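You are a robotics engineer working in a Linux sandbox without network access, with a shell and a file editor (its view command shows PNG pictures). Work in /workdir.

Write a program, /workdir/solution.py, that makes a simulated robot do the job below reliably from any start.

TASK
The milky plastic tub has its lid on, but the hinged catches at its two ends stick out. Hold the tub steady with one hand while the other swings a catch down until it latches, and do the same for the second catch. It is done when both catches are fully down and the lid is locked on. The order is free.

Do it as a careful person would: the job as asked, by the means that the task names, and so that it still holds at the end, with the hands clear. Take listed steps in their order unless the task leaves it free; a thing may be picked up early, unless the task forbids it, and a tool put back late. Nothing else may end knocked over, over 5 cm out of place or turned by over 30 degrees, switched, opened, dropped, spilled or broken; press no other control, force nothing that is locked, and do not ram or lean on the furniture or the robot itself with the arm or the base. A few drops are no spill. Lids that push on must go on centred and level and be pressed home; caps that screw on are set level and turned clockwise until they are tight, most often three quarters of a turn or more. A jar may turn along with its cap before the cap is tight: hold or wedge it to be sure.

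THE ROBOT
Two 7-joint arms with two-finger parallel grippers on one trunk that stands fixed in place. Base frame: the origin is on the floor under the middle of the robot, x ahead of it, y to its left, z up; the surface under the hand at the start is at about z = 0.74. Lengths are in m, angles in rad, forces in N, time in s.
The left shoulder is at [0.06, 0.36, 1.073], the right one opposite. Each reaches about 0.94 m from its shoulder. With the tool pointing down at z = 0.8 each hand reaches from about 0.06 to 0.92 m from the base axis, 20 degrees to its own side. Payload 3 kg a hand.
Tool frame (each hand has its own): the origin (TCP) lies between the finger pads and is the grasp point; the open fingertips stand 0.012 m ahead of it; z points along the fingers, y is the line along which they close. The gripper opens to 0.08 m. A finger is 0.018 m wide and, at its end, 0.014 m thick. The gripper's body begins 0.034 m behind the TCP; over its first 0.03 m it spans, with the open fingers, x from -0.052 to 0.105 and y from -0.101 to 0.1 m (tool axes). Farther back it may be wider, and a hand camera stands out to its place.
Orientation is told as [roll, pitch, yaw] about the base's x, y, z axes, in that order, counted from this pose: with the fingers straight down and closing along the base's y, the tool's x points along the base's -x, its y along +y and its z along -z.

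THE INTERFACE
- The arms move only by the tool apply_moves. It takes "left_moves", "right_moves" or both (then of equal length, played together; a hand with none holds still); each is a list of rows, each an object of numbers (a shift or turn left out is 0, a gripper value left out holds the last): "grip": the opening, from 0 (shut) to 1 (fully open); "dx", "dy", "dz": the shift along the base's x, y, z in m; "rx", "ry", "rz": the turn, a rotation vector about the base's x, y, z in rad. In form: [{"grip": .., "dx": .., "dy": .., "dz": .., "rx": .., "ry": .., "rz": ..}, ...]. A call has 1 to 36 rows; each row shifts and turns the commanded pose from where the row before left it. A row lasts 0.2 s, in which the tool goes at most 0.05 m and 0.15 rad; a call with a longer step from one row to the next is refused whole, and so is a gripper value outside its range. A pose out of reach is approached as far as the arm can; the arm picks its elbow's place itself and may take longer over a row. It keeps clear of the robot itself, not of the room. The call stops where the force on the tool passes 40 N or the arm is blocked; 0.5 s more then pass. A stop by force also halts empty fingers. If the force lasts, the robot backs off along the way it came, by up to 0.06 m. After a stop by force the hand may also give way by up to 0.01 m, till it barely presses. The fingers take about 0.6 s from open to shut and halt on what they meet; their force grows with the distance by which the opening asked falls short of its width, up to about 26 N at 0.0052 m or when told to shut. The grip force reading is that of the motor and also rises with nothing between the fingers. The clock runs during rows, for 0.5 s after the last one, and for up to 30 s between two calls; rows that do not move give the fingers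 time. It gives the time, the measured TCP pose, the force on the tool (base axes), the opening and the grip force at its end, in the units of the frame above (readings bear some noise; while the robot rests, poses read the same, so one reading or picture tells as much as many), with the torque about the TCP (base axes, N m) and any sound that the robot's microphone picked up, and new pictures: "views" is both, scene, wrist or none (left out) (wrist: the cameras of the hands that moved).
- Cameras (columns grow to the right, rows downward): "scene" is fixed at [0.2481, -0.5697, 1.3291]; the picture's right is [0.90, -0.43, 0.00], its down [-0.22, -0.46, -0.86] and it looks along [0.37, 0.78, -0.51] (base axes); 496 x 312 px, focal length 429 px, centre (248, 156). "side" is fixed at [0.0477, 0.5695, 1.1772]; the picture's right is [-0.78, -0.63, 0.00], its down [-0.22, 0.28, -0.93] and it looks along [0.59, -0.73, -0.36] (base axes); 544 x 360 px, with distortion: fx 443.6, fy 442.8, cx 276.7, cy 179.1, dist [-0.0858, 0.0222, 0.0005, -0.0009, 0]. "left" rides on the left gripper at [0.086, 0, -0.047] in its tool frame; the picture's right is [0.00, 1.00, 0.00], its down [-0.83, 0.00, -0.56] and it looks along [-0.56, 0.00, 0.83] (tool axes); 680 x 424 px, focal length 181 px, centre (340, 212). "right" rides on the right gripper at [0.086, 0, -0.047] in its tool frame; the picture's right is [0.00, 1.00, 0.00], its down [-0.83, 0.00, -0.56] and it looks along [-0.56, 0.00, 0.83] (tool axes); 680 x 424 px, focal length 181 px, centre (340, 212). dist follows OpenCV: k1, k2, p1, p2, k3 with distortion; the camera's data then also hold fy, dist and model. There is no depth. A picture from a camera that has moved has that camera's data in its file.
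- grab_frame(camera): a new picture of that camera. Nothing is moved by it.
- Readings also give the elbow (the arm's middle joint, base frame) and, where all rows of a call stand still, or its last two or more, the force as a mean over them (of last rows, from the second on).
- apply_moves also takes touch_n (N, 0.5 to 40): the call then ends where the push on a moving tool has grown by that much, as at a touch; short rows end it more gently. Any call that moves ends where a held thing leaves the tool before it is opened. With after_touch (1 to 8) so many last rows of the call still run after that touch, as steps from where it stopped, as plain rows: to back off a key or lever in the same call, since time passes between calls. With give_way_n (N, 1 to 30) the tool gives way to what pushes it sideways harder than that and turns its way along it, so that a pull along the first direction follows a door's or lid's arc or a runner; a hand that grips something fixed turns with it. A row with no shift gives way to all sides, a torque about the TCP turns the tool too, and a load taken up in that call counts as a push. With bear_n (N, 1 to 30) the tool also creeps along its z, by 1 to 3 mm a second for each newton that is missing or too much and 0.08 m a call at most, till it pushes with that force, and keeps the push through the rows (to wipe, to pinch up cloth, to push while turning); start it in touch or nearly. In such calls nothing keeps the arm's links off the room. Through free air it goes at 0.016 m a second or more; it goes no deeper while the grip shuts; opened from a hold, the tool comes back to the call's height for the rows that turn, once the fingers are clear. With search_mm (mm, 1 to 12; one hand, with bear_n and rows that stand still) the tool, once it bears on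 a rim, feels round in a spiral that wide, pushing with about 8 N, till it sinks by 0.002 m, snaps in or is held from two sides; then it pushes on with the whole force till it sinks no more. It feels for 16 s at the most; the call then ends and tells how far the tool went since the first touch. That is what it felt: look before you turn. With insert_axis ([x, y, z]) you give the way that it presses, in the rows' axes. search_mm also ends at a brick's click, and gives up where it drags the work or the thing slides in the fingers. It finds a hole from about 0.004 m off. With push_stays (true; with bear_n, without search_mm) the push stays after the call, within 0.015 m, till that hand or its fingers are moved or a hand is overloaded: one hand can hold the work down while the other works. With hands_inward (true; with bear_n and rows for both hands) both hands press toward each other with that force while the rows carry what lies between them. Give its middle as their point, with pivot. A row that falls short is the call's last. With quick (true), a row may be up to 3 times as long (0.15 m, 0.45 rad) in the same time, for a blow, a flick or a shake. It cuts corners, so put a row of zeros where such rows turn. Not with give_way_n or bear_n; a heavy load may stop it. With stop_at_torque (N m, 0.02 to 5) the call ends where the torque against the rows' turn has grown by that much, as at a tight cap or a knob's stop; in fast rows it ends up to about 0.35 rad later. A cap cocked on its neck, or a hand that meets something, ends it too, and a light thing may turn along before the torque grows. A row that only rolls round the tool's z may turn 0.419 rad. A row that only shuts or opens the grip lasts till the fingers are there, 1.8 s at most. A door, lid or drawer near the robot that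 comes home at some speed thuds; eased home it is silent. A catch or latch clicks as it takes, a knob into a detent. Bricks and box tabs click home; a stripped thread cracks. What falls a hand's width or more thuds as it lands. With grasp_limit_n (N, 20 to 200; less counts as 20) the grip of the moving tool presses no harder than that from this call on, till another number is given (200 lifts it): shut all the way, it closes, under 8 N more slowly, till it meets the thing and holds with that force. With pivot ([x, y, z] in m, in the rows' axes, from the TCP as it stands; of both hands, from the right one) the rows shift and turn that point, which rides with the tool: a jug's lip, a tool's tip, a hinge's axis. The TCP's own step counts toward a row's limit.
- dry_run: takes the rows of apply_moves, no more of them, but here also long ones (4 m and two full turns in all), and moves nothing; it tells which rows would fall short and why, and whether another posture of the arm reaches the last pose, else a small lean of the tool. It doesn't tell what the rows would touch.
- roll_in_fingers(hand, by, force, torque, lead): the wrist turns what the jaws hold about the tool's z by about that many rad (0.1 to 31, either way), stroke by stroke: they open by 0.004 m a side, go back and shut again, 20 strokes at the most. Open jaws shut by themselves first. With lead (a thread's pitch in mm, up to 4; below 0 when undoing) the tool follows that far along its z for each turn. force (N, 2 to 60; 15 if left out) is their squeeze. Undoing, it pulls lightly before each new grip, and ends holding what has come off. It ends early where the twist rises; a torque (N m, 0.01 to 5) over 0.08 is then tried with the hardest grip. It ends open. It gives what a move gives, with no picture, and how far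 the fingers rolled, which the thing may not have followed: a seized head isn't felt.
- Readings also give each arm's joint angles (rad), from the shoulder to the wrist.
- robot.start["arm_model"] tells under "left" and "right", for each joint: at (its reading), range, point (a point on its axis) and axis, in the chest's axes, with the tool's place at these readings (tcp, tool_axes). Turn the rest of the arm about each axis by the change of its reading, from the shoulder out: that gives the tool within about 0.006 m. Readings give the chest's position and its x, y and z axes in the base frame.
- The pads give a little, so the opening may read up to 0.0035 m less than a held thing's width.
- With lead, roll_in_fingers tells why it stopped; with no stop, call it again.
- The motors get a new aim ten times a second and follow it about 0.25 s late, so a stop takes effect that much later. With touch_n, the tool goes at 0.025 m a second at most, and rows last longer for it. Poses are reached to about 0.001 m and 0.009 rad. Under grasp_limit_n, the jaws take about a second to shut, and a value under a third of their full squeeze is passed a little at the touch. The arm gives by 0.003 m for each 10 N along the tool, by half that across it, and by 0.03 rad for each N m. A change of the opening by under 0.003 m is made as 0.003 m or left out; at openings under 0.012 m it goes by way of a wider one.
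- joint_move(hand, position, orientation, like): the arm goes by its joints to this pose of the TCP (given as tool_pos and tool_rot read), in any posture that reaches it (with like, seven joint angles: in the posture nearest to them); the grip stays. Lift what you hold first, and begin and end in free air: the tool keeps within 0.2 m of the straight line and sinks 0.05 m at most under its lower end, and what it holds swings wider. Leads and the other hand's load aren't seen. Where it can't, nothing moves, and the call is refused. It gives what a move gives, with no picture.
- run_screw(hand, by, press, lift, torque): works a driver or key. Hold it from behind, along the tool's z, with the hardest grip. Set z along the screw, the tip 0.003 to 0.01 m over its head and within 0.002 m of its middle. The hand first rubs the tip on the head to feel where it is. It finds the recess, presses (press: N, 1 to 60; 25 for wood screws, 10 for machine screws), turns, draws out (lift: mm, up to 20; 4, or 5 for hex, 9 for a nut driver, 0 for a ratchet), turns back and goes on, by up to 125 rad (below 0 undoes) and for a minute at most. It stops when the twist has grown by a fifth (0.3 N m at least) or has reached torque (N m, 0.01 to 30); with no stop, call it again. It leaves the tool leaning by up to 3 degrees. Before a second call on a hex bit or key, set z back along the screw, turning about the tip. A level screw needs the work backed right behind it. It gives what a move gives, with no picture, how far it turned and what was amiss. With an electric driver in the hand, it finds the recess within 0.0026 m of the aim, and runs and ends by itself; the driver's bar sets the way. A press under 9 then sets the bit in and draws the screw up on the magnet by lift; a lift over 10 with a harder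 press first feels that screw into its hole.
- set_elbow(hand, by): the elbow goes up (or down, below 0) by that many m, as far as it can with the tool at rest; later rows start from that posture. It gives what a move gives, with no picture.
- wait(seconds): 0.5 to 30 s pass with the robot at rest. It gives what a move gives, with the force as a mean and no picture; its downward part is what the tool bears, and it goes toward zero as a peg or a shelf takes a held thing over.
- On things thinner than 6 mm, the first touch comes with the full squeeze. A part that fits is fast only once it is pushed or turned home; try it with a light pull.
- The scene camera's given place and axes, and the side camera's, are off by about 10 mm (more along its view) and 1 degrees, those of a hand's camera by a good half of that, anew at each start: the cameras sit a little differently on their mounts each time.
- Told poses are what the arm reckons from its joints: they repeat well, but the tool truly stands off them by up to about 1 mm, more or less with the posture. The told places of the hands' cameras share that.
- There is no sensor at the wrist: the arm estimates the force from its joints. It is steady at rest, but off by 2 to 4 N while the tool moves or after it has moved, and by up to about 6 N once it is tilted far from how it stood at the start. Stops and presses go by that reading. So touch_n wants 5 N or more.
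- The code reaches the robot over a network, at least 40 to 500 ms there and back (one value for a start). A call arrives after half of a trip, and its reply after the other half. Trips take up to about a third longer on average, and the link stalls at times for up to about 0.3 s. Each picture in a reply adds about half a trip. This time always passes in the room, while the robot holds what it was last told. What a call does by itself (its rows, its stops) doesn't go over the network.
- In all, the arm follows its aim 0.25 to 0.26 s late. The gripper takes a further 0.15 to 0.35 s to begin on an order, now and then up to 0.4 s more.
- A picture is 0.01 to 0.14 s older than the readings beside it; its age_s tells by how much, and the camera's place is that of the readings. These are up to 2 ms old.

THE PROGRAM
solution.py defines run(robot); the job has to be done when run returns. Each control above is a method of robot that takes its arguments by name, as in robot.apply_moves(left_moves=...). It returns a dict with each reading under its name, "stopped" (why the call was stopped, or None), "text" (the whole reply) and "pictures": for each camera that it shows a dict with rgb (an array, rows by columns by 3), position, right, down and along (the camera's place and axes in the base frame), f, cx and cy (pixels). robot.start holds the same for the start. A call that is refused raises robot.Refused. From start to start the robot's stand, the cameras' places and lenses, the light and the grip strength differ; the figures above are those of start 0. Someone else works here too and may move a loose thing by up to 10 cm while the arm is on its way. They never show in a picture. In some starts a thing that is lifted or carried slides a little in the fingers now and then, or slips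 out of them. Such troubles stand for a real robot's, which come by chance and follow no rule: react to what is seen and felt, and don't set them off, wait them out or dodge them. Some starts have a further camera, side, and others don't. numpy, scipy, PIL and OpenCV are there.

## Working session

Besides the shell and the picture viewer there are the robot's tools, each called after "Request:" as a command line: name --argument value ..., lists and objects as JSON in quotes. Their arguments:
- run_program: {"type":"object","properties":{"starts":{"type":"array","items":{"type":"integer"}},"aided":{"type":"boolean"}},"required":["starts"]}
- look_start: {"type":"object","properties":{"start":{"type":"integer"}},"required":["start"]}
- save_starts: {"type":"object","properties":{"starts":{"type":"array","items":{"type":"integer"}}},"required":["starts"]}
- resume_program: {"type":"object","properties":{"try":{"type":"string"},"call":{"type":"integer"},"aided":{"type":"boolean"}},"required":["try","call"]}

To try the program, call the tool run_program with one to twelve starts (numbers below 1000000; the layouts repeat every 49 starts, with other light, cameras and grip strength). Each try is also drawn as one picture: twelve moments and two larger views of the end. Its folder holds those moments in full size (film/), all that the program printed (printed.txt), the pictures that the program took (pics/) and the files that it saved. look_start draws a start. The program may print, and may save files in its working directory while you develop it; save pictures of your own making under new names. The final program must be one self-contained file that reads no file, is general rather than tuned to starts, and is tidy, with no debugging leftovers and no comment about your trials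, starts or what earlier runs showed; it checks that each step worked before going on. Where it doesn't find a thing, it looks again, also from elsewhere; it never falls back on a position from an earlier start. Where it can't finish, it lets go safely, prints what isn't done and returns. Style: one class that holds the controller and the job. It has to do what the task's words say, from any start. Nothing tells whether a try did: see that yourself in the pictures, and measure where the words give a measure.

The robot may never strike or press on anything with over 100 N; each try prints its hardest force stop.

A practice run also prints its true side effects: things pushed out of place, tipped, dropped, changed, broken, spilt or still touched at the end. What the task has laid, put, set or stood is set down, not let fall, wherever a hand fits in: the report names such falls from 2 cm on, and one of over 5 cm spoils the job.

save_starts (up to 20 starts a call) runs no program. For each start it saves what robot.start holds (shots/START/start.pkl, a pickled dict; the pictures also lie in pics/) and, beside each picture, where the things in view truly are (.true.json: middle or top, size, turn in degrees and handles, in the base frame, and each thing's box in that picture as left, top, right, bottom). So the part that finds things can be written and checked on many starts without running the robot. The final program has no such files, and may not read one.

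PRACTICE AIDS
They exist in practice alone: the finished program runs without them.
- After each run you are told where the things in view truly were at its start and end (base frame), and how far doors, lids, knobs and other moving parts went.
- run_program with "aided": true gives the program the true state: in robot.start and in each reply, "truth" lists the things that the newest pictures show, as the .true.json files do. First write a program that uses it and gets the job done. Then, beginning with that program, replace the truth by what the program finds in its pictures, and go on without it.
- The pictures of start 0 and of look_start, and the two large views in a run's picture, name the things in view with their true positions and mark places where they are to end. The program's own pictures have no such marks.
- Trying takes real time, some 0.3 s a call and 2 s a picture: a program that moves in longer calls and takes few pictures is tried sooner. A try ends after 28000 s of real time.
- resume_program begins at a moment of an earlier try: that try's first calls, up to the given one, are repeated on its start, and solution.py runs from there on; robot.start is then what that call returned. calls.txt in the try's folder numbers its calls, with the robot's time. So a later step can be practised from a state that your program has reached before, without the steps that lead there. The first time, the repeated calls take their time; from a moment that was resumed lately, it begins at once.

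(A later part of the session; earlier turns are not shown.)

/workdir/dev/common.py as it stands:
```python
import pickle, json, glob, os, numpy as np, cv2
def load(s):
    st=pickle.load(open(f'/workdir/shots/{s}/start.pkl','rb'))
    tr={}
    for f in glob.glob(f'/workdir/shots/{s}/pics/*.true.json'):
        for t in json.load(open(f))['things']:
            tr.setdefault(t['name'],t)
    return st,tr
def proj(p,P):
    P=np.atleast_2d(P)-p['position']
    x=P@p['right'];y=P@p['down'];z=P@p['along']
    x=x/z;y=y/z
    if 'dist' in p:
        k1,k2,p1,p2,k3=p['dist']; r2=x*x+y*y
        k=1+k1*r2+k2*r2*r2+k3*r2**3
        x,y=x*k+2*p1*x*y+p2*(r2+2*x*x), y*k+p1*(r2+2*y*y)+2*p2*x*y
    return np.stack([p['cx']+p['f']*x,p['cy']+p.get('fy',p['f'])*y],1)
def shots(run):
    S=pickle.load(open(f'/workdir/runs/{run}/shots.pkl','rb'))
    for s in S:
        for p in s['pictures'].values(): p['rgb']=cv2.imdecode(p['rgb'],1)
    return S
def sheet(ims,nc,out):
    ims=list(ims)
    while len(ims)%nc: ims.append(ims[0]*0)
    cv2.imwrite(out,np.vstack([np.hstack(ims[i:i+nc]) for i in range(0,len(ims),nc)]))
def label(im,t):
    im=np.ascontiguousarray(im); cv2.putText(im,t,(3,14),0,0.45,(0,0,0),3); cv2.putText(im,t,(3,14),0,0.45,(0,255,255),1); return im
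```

Request:
run_program --starts '[4,5,6,7,8,9,10,11,12,13]' --aided true

```text
start 4: the program ran to its end; ended at 52 s after 29 calls; force stops 0; side effects: none; picture: runs/006_start4/film.png
truly, at the start (base frame, m): milky spares tub middle [0.48, 0.0, 0.755], turned -90.0 degrees; right catch of the spares tub middle [0.479, -0.071, 0.775], turned to 90.0 degrees (shut 0.0, open 90.0); left catch of the spares tub middle [0.479, 0.071, 0.775], turned to 90.0 degrees (shut 0.0, open 90.0); brass cover plate middle [0.565, 0.1, 0.742], turned -90.0 degrees; bench scale middle [0.49, 0.32, 0.749], turned -90.0 degrees; bench scale tare button middle [0.404, 0.265, 0.759], slid to -0.0 (shut 0.0, open 0.002); toothbrush middle [0.64, 0.1, 0.748], turned -95.0 degrees; pulse key of the magnet charger middle [0.688, 0.28, 0.774], slid to -0.0 (shut 0.0, open 0.002); open-frame motor middle [0.443, -0.202, 0.755], turned -109.0 degrees; wheelset middle [0.536, -0.187, 0.752], turned -71.0 degrees; motor lead middle [0.428, -0.181, 0.756]; motor worm middle [0.442, -0.22, 0.755], turned to 0.0 degrees (shut 0.0, open 360.0); motor lead middle [0.472, -0.166, 0.745]; coupler middle [0.481, -0.209, 0.746], turned -43.0 degrees; motor lead middle [0.436, -0.177, 0.749]; coupler middle [0.471, -0.218, 0.746], turned -48.0 degrees
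truly, at the end (base frame, m): milky spares tub middle [0.48, 0.0, 0.755], turned -90.0 degrees; right catch of the spares tub middle [0.48, -0.066, 0.763], turned to -0.0 degrees (shut 0.0, open 90.0); left catch of the spares tub middle [0.48, 0.066, 0.763], turned to -0.0 degrees (shut 0.0, open 90.0); spares tub lid middle [0.48, 0.0, 0.771], turned -90.0 degrees; brass cover plate middle [0.565, 0.1, 0.742], turned -90.0 degrees; motor lead middle [0.472, -0.166, 0.745]; motor lead middle [0.459, -0.189, 0.762]; motor lead middle [0.428, -0.181, 0.756]; motor lead middle [0.436, -0.177, 0.749]; wheelset middle [0.536, -0.187, 0.752], turned -71.0 degrees; open-frame motor middle [0.443, -0.202, 0.755], turned -109.0 degrees; coupler middle [0.481, -0.209, 0.746], turned -43.0 degrees; wheel on axle middle [0.558, -0.191, 0.749], turned -115.0 degrees; pinion shaft middle [0.57, -0.188, 0.748], turned -89.0 degrees; motor worm middle [0.442, -0.22, 0.755], turned to 0.0 degrees (shut 0.0, open 360.0); insulated wheel middle [0.531, -0.207, 0.746], turned -75.0 degrees
truly, parts that move: right catch of the spares tub turns from 0 (shut) to 90 (open) degrees: 90 at the start, -0 to 90 on the way, -0 at the end; left catch of the spares tub turns from 0 (shut) to 90 (open) degrees: 90 at the start, -0 to 90 on the way, -0 at the end; bench scale tare button slides from 0 (shut) to 2 (open) mm: -0 at the start, -0 to -0 on the way, -0 at the end; pulse key of the magnet charger slides from 0 (shut) to 2 (open) mm: -0 at the start, -0 to -0 on the way, -0 at the end; motor worm turns from 0 (shut) to 360 (open) degrees: 0 at the start, 0 to 0 on the way, 0 at the end; tool drawer slides from 0 (shut) to 320 (open) mm: 85 at the start, 85 to 85 on the way, 85 at the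 end
click None [-2.1, 2.7, 15.4] [-0.8, -6.3, 2.3]
click None [-1.8, 6.3, 0.3] [-4.4, -3.3, 14.8]

start 5: the program ran to its end; ended at 51 s after 29 calls; force stops 0; side effects: none; picture: runs/006_start5/film.png
truly, at the start (base frame, m): milky spares tub middle [0.53, 0.0, 0.755], turned -90.0 degrees; right catch of the spares tub middle [0.529, -0.071, 0.775], turned to 90.0 degrees (shut 0.0, open 90.0); left catch of the spares tub middle [0.529, 0.071, 0.775], turned to 90.0 degrees (shut 0.0, open 90.0); bench scale tare button middle [0.454, 0.265, 0.759], slid to -0.0 (shut 0.0, open 0.002); bench scale middle [0.54, 0.32, 0.749], turned -90.0 degrees; brass cover plate middle [0.615, 0.1, 0.742], turned -90.0 degrees; spares tub lid middle [0.53, 0.0, 0.771], turned -90.0 degrees; open-frame motor middle [0.493, -0.202, 0.755], turned -109.0 degrees; motor worm middle [0.492, -0.22, 0.755], turned to 0.0 degrees (shut 0.0, open 360.0); motor lead middle [0.478, -0.18, 0.756]; open-frame motor middle [0.442, -0.198, 0.755], turned -89.0 degrees; motor lead middle [0.486, -0.177, 0.749]; motor worm middle [0.438, -0.219, 0.755], turned to -0.0 degrees (shut 0.0, open 360.0); toothbrush middle [0.69, 0.1, 0.748], turned -95.0 degrees; coupler middle [0.521, -0.218, 0.746], turned -48.0 degrees; coupler middle [0.531, -0.208, 0.746], turned -43.0 degrees
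truly, at the end (base frame, m): milky spares tub middle [0.531, 0.0, 0.755], turned -90.0 degrees; right catch of the spares tub middle [0.53, -0.066, 0.763], turned to -0.0 degrees (shut 0.0, open 90.0); left catch of the spares tub middle [0.53, 0.066, 0.763], turned to -0.0 degrees (shut 0.0, open 90.0); spares tub lid middle [0.531, 0.0, 0.771], turned -90.0 degrees; brass cover plate middle [0.615, 0.1, 0.742], turned -90.0 degrees; motor lead middle [0.522, -0.165, 0.745]; motor lead middle [0.509, -0.189, 0.762]; motor lead middle [0.478, -0.18, 0.756]; motor lead middle [0.486, -0.177, 0.749]; wheelset middle [0.586, -0.187, 0.752], turned -71.0 degrees; open-frame motor middle [0.493, -0.202, 0.755], turned -109.0 degrees; coupler middle [0.531, -0.208, 0.746], turned -43.0 degrees; wheel on axle middle [0.608, -0.19, 0.749], turned -115.0 degrees; pinion shaft middle [0.62, -0.187, 0.748], turned -89.0 degrees; motor worm middle [0.492, -0.22, 0.755], turned to 0.0 degrees (shut 0.0, open 360.0); insulated wheel middle [0.581, -0.207, 0.746], turned -75.0 degrees
truly, parts that move: right catch of the spares tub turns from 0 (shut) to 90 (open) degrees: 90 at the start, -0 to 90 on the way, -0 at the end; left catch of the spares tub turns from 0 (shut) to 90 (open) degrees: 90 at the start, -0 to 90 on the way, -0 at the end; bench scale tare button slides from 0 (shut) to 2 (open) mm: -0 at the start, -0 to -0 on the way, -0 at the end; motor worm turns from 0 (shut) to 360 (open) degrees: 0 at the start, 0 to 0 on the way, 0 at the end; motor worm turns from 0 (shut) to 360 (open) degrees: -0 at the start, -0 to -0 on the way, -0 at the end; motor worm turns from 0 (shut) to 360 (open) degrees: 0 at the start, 0 to 0 on the way, 0 at the end; tool drawer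 slides from 0 (shut) to 320 (open) mm: 85 at the start, 85 to 85 on the way, 85 at the end
click None [-5.4, 3.0, 15.0] [3.0, -3.8, 0.3]
click None [1.3, 6.6, -2.0] [-1.8, -1.6, 14.4]

start 6: the program ran to its end; ended at 50 s after 29 calls; force stops 0; side effects: none; picture: runs/006_start6/film.png
truly, at the start (base frame, m): milky spares tub middle [0.53, 0.05, 0.755], turned -90.0 degrees; right catch of the spares tub middle [0.529, -0.021, 0.775], turned to 90.0 degrees (shut 0.0, open 90.0); left catch of the spares tub middle [0.529, 0.121, 0.775], turned to 90.0 degrees (shut 0.0, open 90.0); wheel on axle middle [0.608, -0.141, 0.749], turned -115.0 degrees; geared axle middle [0.634, -0.156, 0.748], turned -5.0 degrees; plain wheel middle [0.615, -0.169, 0.748], turned -42.0 degrees; wheelset middle [0.586, -0.137, 0.752], turned -71.0 degrees; insulated wheel middle [0.617, -0.156, 0.746], turned -31.0 degrees; plain wheel middle [0.634, -0.179, 0.746], turned -70.0 degrees; insulated wheel middle [0.599, -0.151, 0.746], turned -65.0 degrees; insulated wheel middle [0.606, -0.183, 0.746], turned -38.0 degrees; insulated wheel middle [0.595, -0.165, 0.746], turned -80.0 degrees; insulated wheel middle [0.581, -0.157, 0.746], turned -75.0 degrees; locomotive body shell middle [0.611, -0.29, 0.761], turned -89.0 degrees; jeweller's screwdriver middle [0.749, -0.188, 0.746], turned -82.0 degrees; coupler middle [0.531, -0.159, 0.746], turned -43.0 degrees
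truly, at the end (base frame, m): milky spares tub middle [0.531, 0.05, 0.755], turned -90.0 degrees; right catch of the spares tub middle [0.531, -0.016, 0.763], turned to -0.0 degrees (shut 0.0, open 90.0); left catch of the spares tub middle [0.53, 0.116, 0.763], turned to -0.0 degrees (shut 0.0, open 90.0); spares tub lid middle [0.531, 0.05, 0.771], turned -90.0 degrees; brass cover plate middle [0.615, 0.15, 0.742], turned -90.0 degrees; motor lead middle [0.522, -0.116, 0.745]; motor lead middle [0.509, -0.139, 0.762]; motor lead middle [0.478, -0.131, 0.756]; motor lead middle [0.486, -0.127, 0.749]; wheelset middle [0.586, -0.137, 0.752], turned -71.0 degrees; open-frame motor middle [0.493, -0.152, 0.755], turned -109.0 degrees; wheel on axle middle [0.608, -0.141, 0.749], turned -115.0 degrees; pinion shaft middle [0.62, -0.138, 0.748], turned -89.0 degrees; insulated wheel middle [0.581, -0.157, 0.746], turned -75.0 degrees; insulated wheel middle [0.599, -0.151, 0.746], turned -65.0 degrees; coupler middle [0.521, -0.168, 0.746], turned -48.0 degrees
truly, parts that move: right catch of the spares tub turns from 0 (shut) to 90 (open) degrees: 90 at the start, -0 to 90 on the way, -0 at the end; left catch of the spares tub turns from 0 (shut) to 90 (open) degrees: 90 at the start, -0 to 90 on the way, -0 at the end; bench scale tare button slides from 0 (shut) to 2 (open) mm: -0 at the start, -0 to -0 on the way, -0 at the end; tool drawer slides from 0 (shut) to 320 (open) mm: 85 at the start, 85 to 85 on the way, 85 at the end; motor worm turns from 0 (shut) to 360 (open) degrees: 0 at the start, 0 to 0 on the way, 0 at the end
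click None [-3.1, 3.2, 15.9] [-0.3, -6.2, 0.4]
click None [0.5, 5.2, -0.2] [-3.8, -7.2, 14.6]

start 7: the program ran to its end; ended at 60 s after 29 calls; force stops 0; side effects: none; picture: runs/006_start7/film.png
truly, at the start (base frame, m): milky spares tub middle [0.48, -0.05, 0.755], turned -90.0 degrees; right catch of the spares tub middle [0.479, -0.121, 0.775], turned to 90.0 degrees (shut 0.0, open 90.0); left catch of the spares tub middle [0.479, 0.021, 0.775], turned to 90.0 degrees (shut 0.0, open 90.0); pulse key of the magnet charger middle [0.688, 0.23, 0.774], slid to -0.0 (shut 0.0, open 0.002); bench scale middle [0.49, 0.27, 0.749], turned -90.0 degrees; magnet charger middle [0.75, 0.27, 0.778], turned -90.0 degrees; toothbrush middle [0.64, 0.05, 0.748], turned -95.0 degrees; bench scale tare button middle [0.404, 0.215, 0.759], slid to -0.0 (shut 0.0, open 0.002); wheelset middle [0.536, -0.237, 0.752], turned -71.0 degrees; brass cover plate middle [0.565, 0.05, 0.742], turned -90.0 degrees; glue bottle cap middle [0.84, 0.15, 0.82], turned -90.0 degrees; wheel on axle middle [0.558, -0.241, 0.749], turned -115.0 degrees; open-frame motor middle [0.443, -0.252, 0.755], turned -109.0 degrees; insulated wheel middle [0.531, -0.257, 0.746], turned -75.0 degrees; insulated wheel middle [0.545, -0.265, 0.746], turned -80.0 degrees; plain wheel middle [0.565, -0.269, 0.748], turned -42.0 degrees
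truly, at the end (base frame, m): milky spares tub middle [0.481, -0.05, 0.755], turned -90.0 degrees; right catch of the spares tub middle [0.48, -0.116, 0.763], turned to -0.0 degrees (shut 0.0, open 90.0); left catch of the spares tub middle [0.48, 0.016, 0.763], turned to -0.0 degrees (shut 0.0, open 90.0); spares tub lid middle [0.481, -0.05, 0.771], turned -90.0 degrees; spare coupler middle [0.464, -0.015, 0.744], turned -70.0 degrees; spare coupler middle [0.502, -0.033, 0.744], turned 65.0 degrees; brass cover plate middle [0.565, 0.05, 0.742], turned -90.0 degrees; motor lead middle [0.472, -0.216, 0.745]; motor lead middle [0.459, -0.239, 0.762]; motor lead middle [0.428, -0.231, 0.756]; motor lead middle [0.436, -0.227, 0.749]; wheelset middle [0.536, -0.237, 0.752], turned -71.0 degrees; open-frame motor middle [0.443, -0.252, 0.755], turned -109.0 degrees; coupler middle [0.481, -0.259, 0.746], turned -43.0 degrees; wheel on axle middle [0.558, -0.241, 0.749], turned -115.0 degrees; pinion shaft middle [0.57, -0.238, 0.748], turned -89.0 degrees
truly, parts that move: right catch of the spares tub turns from 0 (shut) to 90 (open) degrees: 90 at the start, -0 to 90 on the way, -0 at the end; left catch of the spares tub turns from 0 (shut) to 90 (open) degrees: 90 at the start, -0 to 90 on the way, -0 at the end; pulse key of the magnet charger slides from 0 (shut) to 2 (open) mm: -0 at the start, -0 to -0 on the way, -0 at the end; bench scale tare button slides from 0 (shut) to 2 (open) mm: -0 at the start, -0 to -0 on the way, -0 at the end; motor worm turns from 0 (shut) to 360 (open) degrees: 0 at the start, 0 to 0 on the way, 0 at the end; tool drawer slides from 0 (shut) to 320 (open) mm: 85 at the start, 85 to 85 on the way, 85 at the end
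click None [-2.9, 3.6, 14.7] [-1.0, -6.0, -0.1]
click None [-1.1, 2.8, 1.0] [-5.2, -3.7, 14.8]

start 8: the program ran to its end; ended at 56 s after 29 calls; force stops 0; side effects: none; picture: runs/006_start8/film.png
truly, at the start (base frame, m): milky spares tub middle [0.58, 0.05, 0.755], turned -90.0 degrees; right catch of the spares tub middle [0.579, -0.021, 0.775], turned to 90.0 degrees (shut 0.0, open 90.0); left catch of the spares tub middle [0.579, 0.121, 0.775], turned to 90.0 degrees (shut 0.0, open 90.0); locomotive body shell middle [0.661, -0.29, 0.761], turned -89.0 degrees; bench scale tare button middle [0.504, 0.315, 0.759], slid to -0.0 (shut 0.0, open 0.002); locomotive floor plate middle [0.614, -0.27, 0.75], turned -88.0 degrees; bogie side frame middle [0.59, -0.283, 0.747], turned -97.0 degrees; grey work pad top [0.598, -0.263, 0.744], turned -90.0 degrees; bogie side frame middle [0.564, -0.288, 0.747], turned -77.0 degrees; centre bogie frame middle [0.583, -0.339, 0.749], turned -98.0 degrees; bogie side frame middle [0.546, -0.281, 0.747], turned -68.0 degrees; bogie side frame middle [0.564, -0.216, 0.747], turned -91.0 degrees; short bolster arm middle [0.559, -0.335, 0.746], turned -90.0 degrees; bogie side frame middle [0.545, -0.213, 0.747], turned 87.0 degrees; bolster swivel middle [0.554, -0.347, 0.749], turned to 0.0 degrees (shut -25.0, open 25.0); gear frame middle [0.513, -0.26, 0.749], turned -88.0 degrees
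truly, at the end (base frame, m): milky spares tub middle [0.581, 0.05, 0.755], turned -90.0 degrees; right catch of the spares tub middle [0.581, -0.016, 0.763], turned to -0.0 degrees (shut 0.0, open 90.0); left catch of the spares tub middle [0.581, 0.116, 0.763], turned to -0.0 degrees (shut 0.0, open 90.0); spares tub lid middle [0.581, 0.05, 0.771], turned -90.0 degrees; brass cover plate middle [0.665, 0.15, 0.742], turned -90.0 degrees; motor lead middle [0.572, -0.116, 0.745]; motor lead middle [0.559, -0.139, 0.762]; motor lead middle [0.528, -0.131, 0.756]; motor lead middle [0.536, -0.127, 0.749]; wheelset middle [0.636, -0.137, 0.752], turned -71.0 degrees; open-frame motor middle [0.543, -0.152, 0.755], turned -109.0 degrees; coupler middle [0.581, -0.159, 0.746], turned -43.0 degrees; wheel on axle middle [0.658, -0.141, 0.749], turned -115.0 degrees; pinion shaft middle [0.67, -0.138, 0.748], turned -89.0 degrees; motor worm middle [0.542, -0.17, 0.755], turned to 0.0 degrees (shut 0.0, open 360.0); insulated wheel middle [0.631, -0.157, 0.746], turned -75.0 degrees
truly, parts that move: right catch of the spares tub turns from 0 (shut) to 90 (open) degrees: 90 at the start, -0 to 90 on the way, -0 at the end; left catch of the spares tub turns from 0 (shut) to 90 (open) degrees: 90 at the start, -0 to 90 on the way, -0 at the end; bench scale tare button slides from 0 (shut) to 2 (open) mm: -0 at the start, -0 to -0 on the way, -0 at the end; bolster swivel turns from -25 (shut) to 25 (open) degrees: 0 at the start, 0 to 0 on the way, 0 at the end; motor worm turns from 0 (shut) to 360 (open) degrees: 0 at the start, 0 to 0 on the way, 0 at the end; tool drawer slides from 0 (shut) to 320 (open) mm: 85 at the start, 85 to 85 on the way, 85 at the end
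click None [-4.0, 2.3, 15.8] [-0.3, -4.6, 1.6]
click None [0.0, 4.4, 0.8] [-3.4, -0.8, 15.5]

start 9: the program ran to its end; ended at 51 s after 29 calls; force stops 0; side effects: none; picture: runs/006_start9/film.png
truly, at the start (base frame, m): milky spares tub middle [0.53, -0.05, 0.755], turned -90.0 degrees; right catch of the spares tub middle [0.529, -0.121, 0.775], turned to 90.0 degrees (shut 0.0, open 90.0); left catch of the spares tub middle [0.529, 0.021, 0.775], turned to 90.0 degrees (shut 0.0, open 90.0); bench scale tare button middle [0.454, 0.215, 0.759], slid to -0.0 (shut 0.0, open 0.002); bench scale middle [0.54, 0.27, 0.749], turned -90.0 degrees; motor worm middle [0.492, -0.27, 0.755], turned to 0.0 degrees (shut 0.0, open 360.0); open-frame motor middle [0.493, -0.252, 0.755], turned -109.0 degrees; motor lead middle [0.478, -0.23, 0.756]; motor worm middle [0.438, -0.269, 0.755], turned to -0.0 degrees (shut 0.0, open 360.0); open-frame motor middle [0.442, -0.248, 0.755], turned -89.0 degrees; bogie side frame middle [0.495, -0.313, 0.747], turned 87.0 degrees; coupler middle [0.521, -0.268, 0.746], turned -48.0 degrees; pantograph shoe middle [0.441, -0.295, 0.749], slid to -0.0 (shut 0.0, open 0.021); bogie side frame middle [0.479, -0.32, 0.747], turned -91.0 degrees; motor lead middle [0.486, -0.227, 0.749]; bogie side frame middle [0.514, -0.316, 0.747], turned -91.0 degrees
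truly, at the end (base frame, m): milky spares tub middle [0.531, -0.05, 0.755], turned -90.0 degrees; right catch of the spares tub middle [0.53, -0.117, 0.763], turned to -0.0 degrees (shut 0.0, open 90.0); left catch of the spares tub middle [0.53, 0.016, 0.763], turned to -0.0 degrees (shut 0.0, open 90.0); spares tub lid middle [0.531, -0.05, 0.771], turned -90.0 degrees; spare coupler middle [0.552, -0.033, 0.744], turned 65.0 degrees; brass cover plate middle [0.615, 0.05, 0.742], turned -90.0 degrees; motor lead middle [0.522, -0.215, 0.745]; motor lead middle [0.509, -0.239, 0.762]; motor lead middle [0.478, -0.23, 0.756]; motor lead middle [0.486, -0.227, 0.749]; wheelset middle [0.586, -0.237, 0.752], turned -71.0 degrees; open-frame motor middle [0.493, -0.252, 0.755], turned -109.0 degrees; coupler middle [0.531, -0.258, 0.746], turned -43.0 degrees; wheel on axle middle [0.608, -0.24, 0.749], turned -115.0 degrees; pinion shaft middle [0.62, -0.237, 0.748], turned -89.0 degrees; motor worm middle [0.492, -0.27, 0.755], turned to 0.0 degrees (shut 0.0, open 360.0)
truly, parts that move: right catch of the spares tub turns from 0 (shut) to 90 (open) degrees: 90 at the start, -0 to 90 on the way, -0 at the end; left catch of the spares tub turns from 0 (shut) to 90 (open) degrees: 90 at the start, -0 to 90 on the way, -0 at the end; bench scale tare button slides from 0 (shut) to 2 (open) mm: -0 at the start, -0 to -0 on the way, -0 at the end; motor worm turns from 0 (shut) to 360 (open) degrees: 0 at the start, 0 to 0 on the way, 0 at the end; motor worm turns from 0 (shut) to 360 (open) degrees: -0 at the start, -0 to -0 on the way, -0 at the end; pantograph shoe slides from 0 (shut) to 21 (open) mm: -0 at the start, -0 to -0 on the way, -0 at the end; motor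 worm turns from 0 (shut) to 360 (open) degrees: 0 at the start, 0 to 0 on the way, 0 at the end; tool drawer slides from 0 (shut) to 320 (open) mm: 85 at the start, 85 to 85 on the way, 85 at the end
click None [-2.3, 5.9, 15.6] [-0.5, -4.3, -0.5]
click None [-0.5, 5.7, 0.1] [-2.4, -5.3, 14.7]

start 10: the program ran to its end; ended at 58 s after 29 calls; force stops 0; side effects: none; picture: runs/006_start10/film.png
truly, at the start (base frame, m): milky spares tub middle [0.48, 0.0, 0.755], turned -90.0 degrees; right catch of the spares tub middle [0.479, -0.071, 0.775], turned to 90.0 degrees (shut 0.0, open 90.0); left catch of the spares tub middle [0.479, 0.071, 0.775], turned to 90.0 degrees (shut 0.0, open 90.0); jeweller's screwdriver middle [0.699, -0.238, 0.746], turned -82.0 degrees; jeweller's screwdriver middle [0.722, -0.215, 0.746], turned -89.0 degrees; geared axle middle [0.584, -0.206, 0.748], turned -5.0 degrees; plain wheel middle [0.584, -0.229, 0.746], turned -70.0 degrees; wheel on axle middle [0.558, -0.191, 0.749], turned -115.0 degrees; plain wheel middle [0.565, -0.219, 0.748], turned -42.0 degrees; pinion shaft middle [0.57, -0.188, 0.748], turned -89.0 degrees; jeweller's screwdriver middle [0.75, -0.231, 0.746], turned -83.0 degrees; insulated wheel middle [0.567, -0.206, 0.746], turned -31.0 degrees; plain wheel middle [0.561, -0.219, 0.746], turned -90.0 degrees; insulated wheel middle [0.556, -0.233, 0.746], turned -38.0 degrees; locomotive body shell middle [0.561, -0.34, 0.761], turned -89.0 degrees; insulated wheel middle [0.549, -0.201, 0.746], turned -65.0 degrees
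truly, at the end (base frame, m): milky spares tub middle [0.48, 0.001, 0.755], turned -90.0 degrees; right catch of the spares tub middle [0.48, -0.066, 0.763], turned to -0.0 degrees (shut 0.0, open 90.0); left catch of the spares tub middle [0.48, 0.067, 0.763], turned to -0.0 degrees (shut 0.0, open 90.0); spares tub lid middle [0.48, 0.001, 0.771], turned -90.0 degrees; brass cover plate middle [0.565, 0.1, 0.742], turned -90.0 degrees; motor lead middle [0.472, -0.166, 0.745]; motor lead middle [0.459, -0.189, 0.762]; motor lead middle [0.428, -0.181, 0.756]; motor lead middle [0.436, -0.177, 0.749]; wheelset middle [0.536, -0.187, 0.752], turned -71.0 degrees; open-frame motor middle [0.443, -0.202, 0.755], turned -109.0 degrees; coupler middle [0.481, -0.209, 0.746], turned -43.0 degrees; wheel on axle middle [0.558, -0.191, 0.749], turned -115.0 degrees; pinion shaft middle [0.57, -0.188, 0.748], turned -89.0 degrees; motor worm middle [0.442, -0.22, 0.755], turned to 0.0 degrees (shut 0.0, open 360.0); insulated wheel middle [0.531, -0.207, 0.746], turned -75.0 degrees
truly, parts that move: right catch of the spares tub turns from 0 (shut) to 90 (open) degrees: 90 at the start, -0 to 90 on the way, -0 at the end; left catch of the spares tub turns from 0 (shut) to 90 (open) degrees: 90 at the start, -0 to 90 on the way, -0 at the end; motor worm turns from 0 (shut) to 360 (open) degrees: 0 at the start, 0 to 0 on the way, 0 at the end; bench scale tare button slides from 0 (shut) to 2 (open) mm: -0 at the start, -0 to -0 on the way, -0 at the end; tool drawer slides from 0 (shut) to 320 (open) mm: 85 at the start, 85 to 85 on the way, 85 at the end
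click None [-3.3, 1.9, 13.9] [0.6, -7.5, -0.8]
click None [1.2, 4.2, -0.5] [-1.2, -2.6, 15.0]

start 11: the program ran to its end; ended at 51 s after 29 calls; force stops 0; side effects: none; picture: runs/006_start11/film.png
truly, at the start (base frame, m): milky spares tub middle [0.53, 0.0, 0.755], turned -90.0 degrees; right catch of the spares tub middle [0.529, -0.071, 0.775], turned to 90.0 degrees (shut 0.0, open 90.0); left catch of the spares tub middle [0.529, 0.071, 0.775], turned to 90.0 degrees (shut 0.0, open 90.0); bench scale tare button middle [0.454, 0.265, 0.759], slid to -0.0 (shut 0.0, open 0.002); bench scale middle [0.54, 0.32, 0.749], turned -90.0 degrees; brass cover plate middle [0.615, 0.1, 0.742], turned -90.0 degrees; motor worm middle [0.492, -0.22, 0.755], turned to 0.0 degrees (shut 0.0, open 360.0); open-frame motor middle [0.493, -0.202, 0.755], turned -109.0 degrees; bogie side frame middle [0.495, -0.263, 0.747], turned 87.0 degrees; bogie side frame middle [0.514, -0.266, 0.747], turned -91.0 degrees; motor lead middle [0.478, -0.181, 0.756]; motor worm middle [0.438, -0.219, 0.755], turned to -0.0 degrees (shut 0.0, open 360.0); bogie side frame middle [0.479, -0.27, 0.747], turned -91.0 degrees; open-frame motor middle [0.442, -0.198, 0.755], turned -89.0 degrees; upper pantograph arm middle [0.45, -0.244, 0.748], turned to -0.0 degrees (shut -3.0, open 100.0); coupler middle [0.521, -0.218, 0.746], turned -48.0 degrees
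truly, at the end (base frame, m): milky spares tub middle [0.531, 0.0, 0.755], turned -90.0 degrees; right catch of the spares tub middle [0.53, -0.066, 0.763], turned to -0.0 degrees (shut 0.0, open 90.0); left catch of the spares tub middle [0.531, 0.066, 0.763], turned to -0.0 degrees (shut 0.0, open 90.0); spares tub lid middle [0.531, 0.0, 0.771], turned -90.0 degrees; brass cover plate middle [0.615, 0.1, 0.742], turned -90.0 degrees; motor lead middle [0.522, -0.166, 0.745]; motor lead middle [0.509, -0.189, 0.762]; motor lead middle [0.478, -0.181, 0.756]; motor lead middle [0.486, -0.177, 0.749]; wheelset middle [0.586, -0.187, 0.752], turned -71.0 degrees; open-frame motor middle [0.493, -0.202, 0.755], turned -109.0 degrees; coupler middle [0.531, -0.209, 0.746], turned -43.0 degrees; wheel on axle middle [0.608, -0.191, 0.749], turned -115.0 degrees; pinion shaft middle [0.62, -0.188, 0.748], turned -89.0 degrees; motor worm middle [0.492, -0.22, 0.755], turned to 0.0 degrees (shut 0.0, open 360.0); insulated wheel middle [0.581, -0.207, 0.746], turned -75.0 degrees
truly, parts that move: right catch of the spares tub turns from 0 (shut) to 90 (open) degrees: 90 at the start, -0 to 90 on the way, -0 at the end; left catch of the spares tub turns from 0 (shut) to 90 (open) degrees: 90 at the start, -0 to 90 on the way, -0 at the end; bench scale tare button slides from 0 (shut) to 2 (open) mm: -0 at the start, -0 to -0 on the way, -0 at the end; motor worm turns from 0 (shut) to 360 (open) degrees: 0 at the start, 0 to 0 on the way, 0 at the end; motor worm turns from 0 (shut) to 360 (open) degrees: -0 at the start, -0 to -0 on the way, -0 at the end; upper pantograph arm turns from -3 (shut) to 100 (open) degrees: -0 at the start, -0 to -0 on the way, -0 at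 the end; motor worm turns from 0 (shut) to 360 (open) degrees: 0 at the start, 0 to 0 on the way, 0 at the end; tool drawer slides from 0 (shut) to 320 (open) mm: 85 at the start, 85 to 85 on the way, 85 at the end
click None [-2.0, 3.4, 15.4] [-2.5, -2.7, 1.9]
click None [1.3, 4.9, 0.4] [-5.0, 0.0, 14.2]

start 12: the program ran to its end; ended at 55 s after 29 calls; force stops 0; side effects: none; picture: runs/006_start12/film.png
truly, at the start (base frame, m): milky spares tub middle [0.53, 0.05, 0.755], turned -90.0 degrees; right catch of the spares tub middle [0.529, -0.021, 0.775], turned to 90.0 degrees (shut 0.0, open 90.0); left catch of the spares tub middle [0.529, 0.121, 0.775], turned to 90.0 degrees (shut 0.0, open 90.0); bench scale middle [0.54, 0.37, 0.749], turned -90.0 degrees; locomotive body shell middle [0.611, -0.29, 0.761], turned -89.0 degrees; bench scale tare button middle [0.454, 0.315, 0.759], slid to -0.0 (shut 0.0, open 0.002); locomotive floor plate middle [0.564, -0.27, 0.75], turned -88.0 degrees; bogie side frame middle [0.514, -0.216, 0.747], turned -91.0 degrees; motor worm middle [0.492, -0.17, 0.755], turned to 0.0 degrees (shut 0.0, open 360.0); bogie side frame middle [0.54, -0.283, 0.747], turned -97.0 degrees; grey work pad top [0.548, -0.263, 0.744], turned -90.0 degrees; bogie side frame middle [0.495, -0.213, 0.747], turned 87.0 degrees; bogie side frame middle [0.514, -0.288, 0.747], turned -77.0 degrees; open-frame motor middle [0.493, -0.152, 0.755], turned -109.0 degrees; bogie side frame middle [0.496, -0.281, 0.747], turned -68.0 degrees; bogie side frame middle [0.479, -0.22, 0.747], turned -91.0 degrees
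truly, at the end (base frame, m): milky spares tub middle [0.531, 0.05, 0.755], turned -90.0 degrees; right catch of the spares tub middle [0.53, -0.017, 0.763], turned to -0.0 degrees (shut 0.0, open 90.0); left catch of the spares tub middle [0.53, 0.116, 0.763], turned to -0.0 degrees (shut 0.0, open 90.0); spares tub lid middle [0.531, 0.05, 0.771], turned -90.0 degrees; brass cover plate middle [0.615, 0.15, 0.742], turned -90.0 degrees; motor lead middle [0.522, -0.116, 0.745]; motor lead middle [0.509, -0.139, 0.762]; motor lead middle [0.478, -0.131, 0.756]; motor lead middle [0.486, -0.127, 0.749]; wheelset middle [0.586, -0.137, 0.752], turned -71.0 degrees; open-frame motor middle [0.493, -0.152, 0.755], turned -109.0 degrees; coupler middle [0.531, -0.159, 0.746], turned -43.0 degrees; wheel on axle middle [0.608, -0.141, 0.749], turned -115.0 degrees; pinion shaft middle [0.62, -0.138, 0.748], turned -89.0 degrees; motor worm middle [0.492, -0.17, 0.755], turned to 0.0 degrees (shut 0.0, open 360.0); insulated wheel middle [0.581, -0.157, 0.746], turned -75.0 degrees
truly, parts that move: right catch of the spares tub turns from 0 (shut) to 90 (open) degrees: 90 at the start, -0 to 90 on the way, -0 at the end; left catch of the spares tub turns from 0 (shut) to 90 (open) degrees: 90 at the start, -0 to 90 on the way, -0 at the end; bench scale tare button slides from 0 (shut) to 2 (open) mm: -0 at the start, -0 to -0 on the way, -0 at the end; motor worm turns from 0 (shut) to 360 (open) degrees: 0 at the start, 0 to 0 on the way, 0 at the end; tool drawer slides from 0 (shut) to 320 (open) mm: 85 at the start, 85 to 85 on the way, 85 at the end
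click None [-3.4, 4.7, 14.2] [-0.2, -4.7, -0.4]
click None [-1.6, 5.7, -1.6] [-2.5, -4.8, 15.3]

start 13: the program ran to its end; ended at 51 s after 29 calls; force stops 0; side effects: none; picture: runs/006_start13/film.png
truly, at the start (base frame, m): milky spares tub middle [0.48, -0.05, 0.755], turned -90.0 degrees; right catch of the spares tub middle [0.479, -0.121, 0.775], turned to 90.0 degrees (shut 0.0, open 90.0); left catch of the spares tub middle [0.479, 0.021, 0.775], turned to 90.0 degrees (shut 0.0, open 90.0); pulse key of the magnet charger middle [0.688, 0.23, 0.774], slid to -0.0 (shut 0.0, open 0.002); locomotive body shell middle [0.561, -0.39, 0.761], turned -89.0 degrees; plain wheel middle [0.584, -0.279, 0.746], turned -70.0 degrees; geared axle middle [0.584, -0.256, 0.748], turned -5.0 degrees; plain wheel middle [0.565, -0.269, 0.748], turned -42.0 degrees; wheel on axle middle [0.558, -0.241, 0.749], turned -115.0 degrees; insulated wheel middle [0.556, -0.283, 0.746], turned -38.0 degrees; plain wheel middle [0.561, -0.269, 0.746], turned -90.0 degrees; insulated wheel middle [0.567, -0.256, 0.746], turned -31.0 degrees; pinion shaft middle [0.57, -0.238, 0.748], turned -89.0 degrees; magnet charger middle [0.75, 0.27, 0.778], turned -90.0 degrees; insulated wheel middle [0.545, -0.265, 0.746], turned -80.0 degrees; insulated wheel middle [0.549, -0.251, 0.746], turned -65.0 degrees
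truly, at the end (base frame, m): milky spares tub middle [0.481, -0.051, 0.755], turned -90.0 degrees; right catch of the spares tub middle [0.48, -0.117, 0.763], turned to -0.0 degrees (shut 0.0, open 90.0); left catch of the spares tub middle [0.48, 0.015, 0.763], turned to -0.0 degrees (shut 0.0, open 90.0); spares tub lid middle [0.481, -0.051, 0.771], turned -90.0 degrees; spare coupler middle [0.492, -0.01, 0.744], turned -145.0 degrees; brass cover plate middle [0.565, 0.05, 0.742], turned -90.0 degrees; motor lead middle [0.472, -0.216, 0.745]; motor lead middle [0.459, -0.239, 0.762]; motor lead middle [0.428, -0.231, 0.756]; motor lead middle [0.436, -0.227, 0.749]; wheelset middle [0.536, -0.237, 0.752], turned -71.0 degrees; open-frame motor middle [0.443, -0.252, 0.755], turned -109.0 degrees; coupler middle [0.481, -0.259, 0.746], turned -43.0 degrees; wheel on axle middle [0.558, -0.241, 0.749], turned -115.0 degrees; pinion shaft middle [0.57, -0.238, 0.748], turned -89.0 degrees; motor worm middle [0.442, -0.27, 0.755], turned to 0.0 degrees (shut 0.0, open 360.0)
truly, parts that move: right catch of the spares tub turns from 0 (shut) to 90 (open) degrees: 90 at the start, -0 to 90 on the way, -0 at the end; left catch of the spares tub turns from 0 (shut) to 90 (open) degrees: 90 at the start, -0 to 90 on the way, -0 at the end; pulse key of the magnet charger slides from 0 (shut) to 2 (open) mm: -0 at the start, -0 to -0 on the way, -0 at the end; bench scale tare button slides from 0 (shut) to 2 (open) mm: -0 at the start, -0 to -0 on the way, -0 at the end; tool drawer slides from 0 (shut) to 320 (open) mm: 85 at the start, 85 to 85 on the way, 85 at the end; motor worm turns from 0 (shut) to 360 (open) degrees: 0 at the start, 0 to 0 on the way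, 0 at the end
click None [-5.3, 4.7, 14.1] [0.2, -2.5, 2.1]
click None [-1.9, 4.1, 1.9] [-0.1, -3.9, 14.5]
```

```bash
cd /workdir; ls . dev runs; python3 -c "
import sys; sys.path.insert(0,'dev')
from common import *
ims=[]
for r in sorted(os.listdir('runs')):
    if not os.path.exists(f'runs/{r}/shots.pkl'): continue
    S=shots(r)
    for i,h in ((1,'left'),(3,'right'),(15,'left')):
        im=S[i]['pictures'][h]['rgb']
        ims.append(label((im[20:280,40:300] if i==1 else im[40:300,210:470])[:,:,::-1],f\"{r[4:]} {S[i]['tag']} {h}\"))
sheet(ims[:36],6,'v/g.png')
"
```

```text
.:
dev
pics
runs
shots
solution.py
start0
v

dev:
base.py
common.py
crops.py
gather.py
grid.py
mont.py

runs:
003_start0
004_start0
005_start1
005_start2
005_start3
006_start10
006_start11
006_start12
006_start13
006_start4
006_start5
006_start6
006_start7
006_start8
006_start9
```

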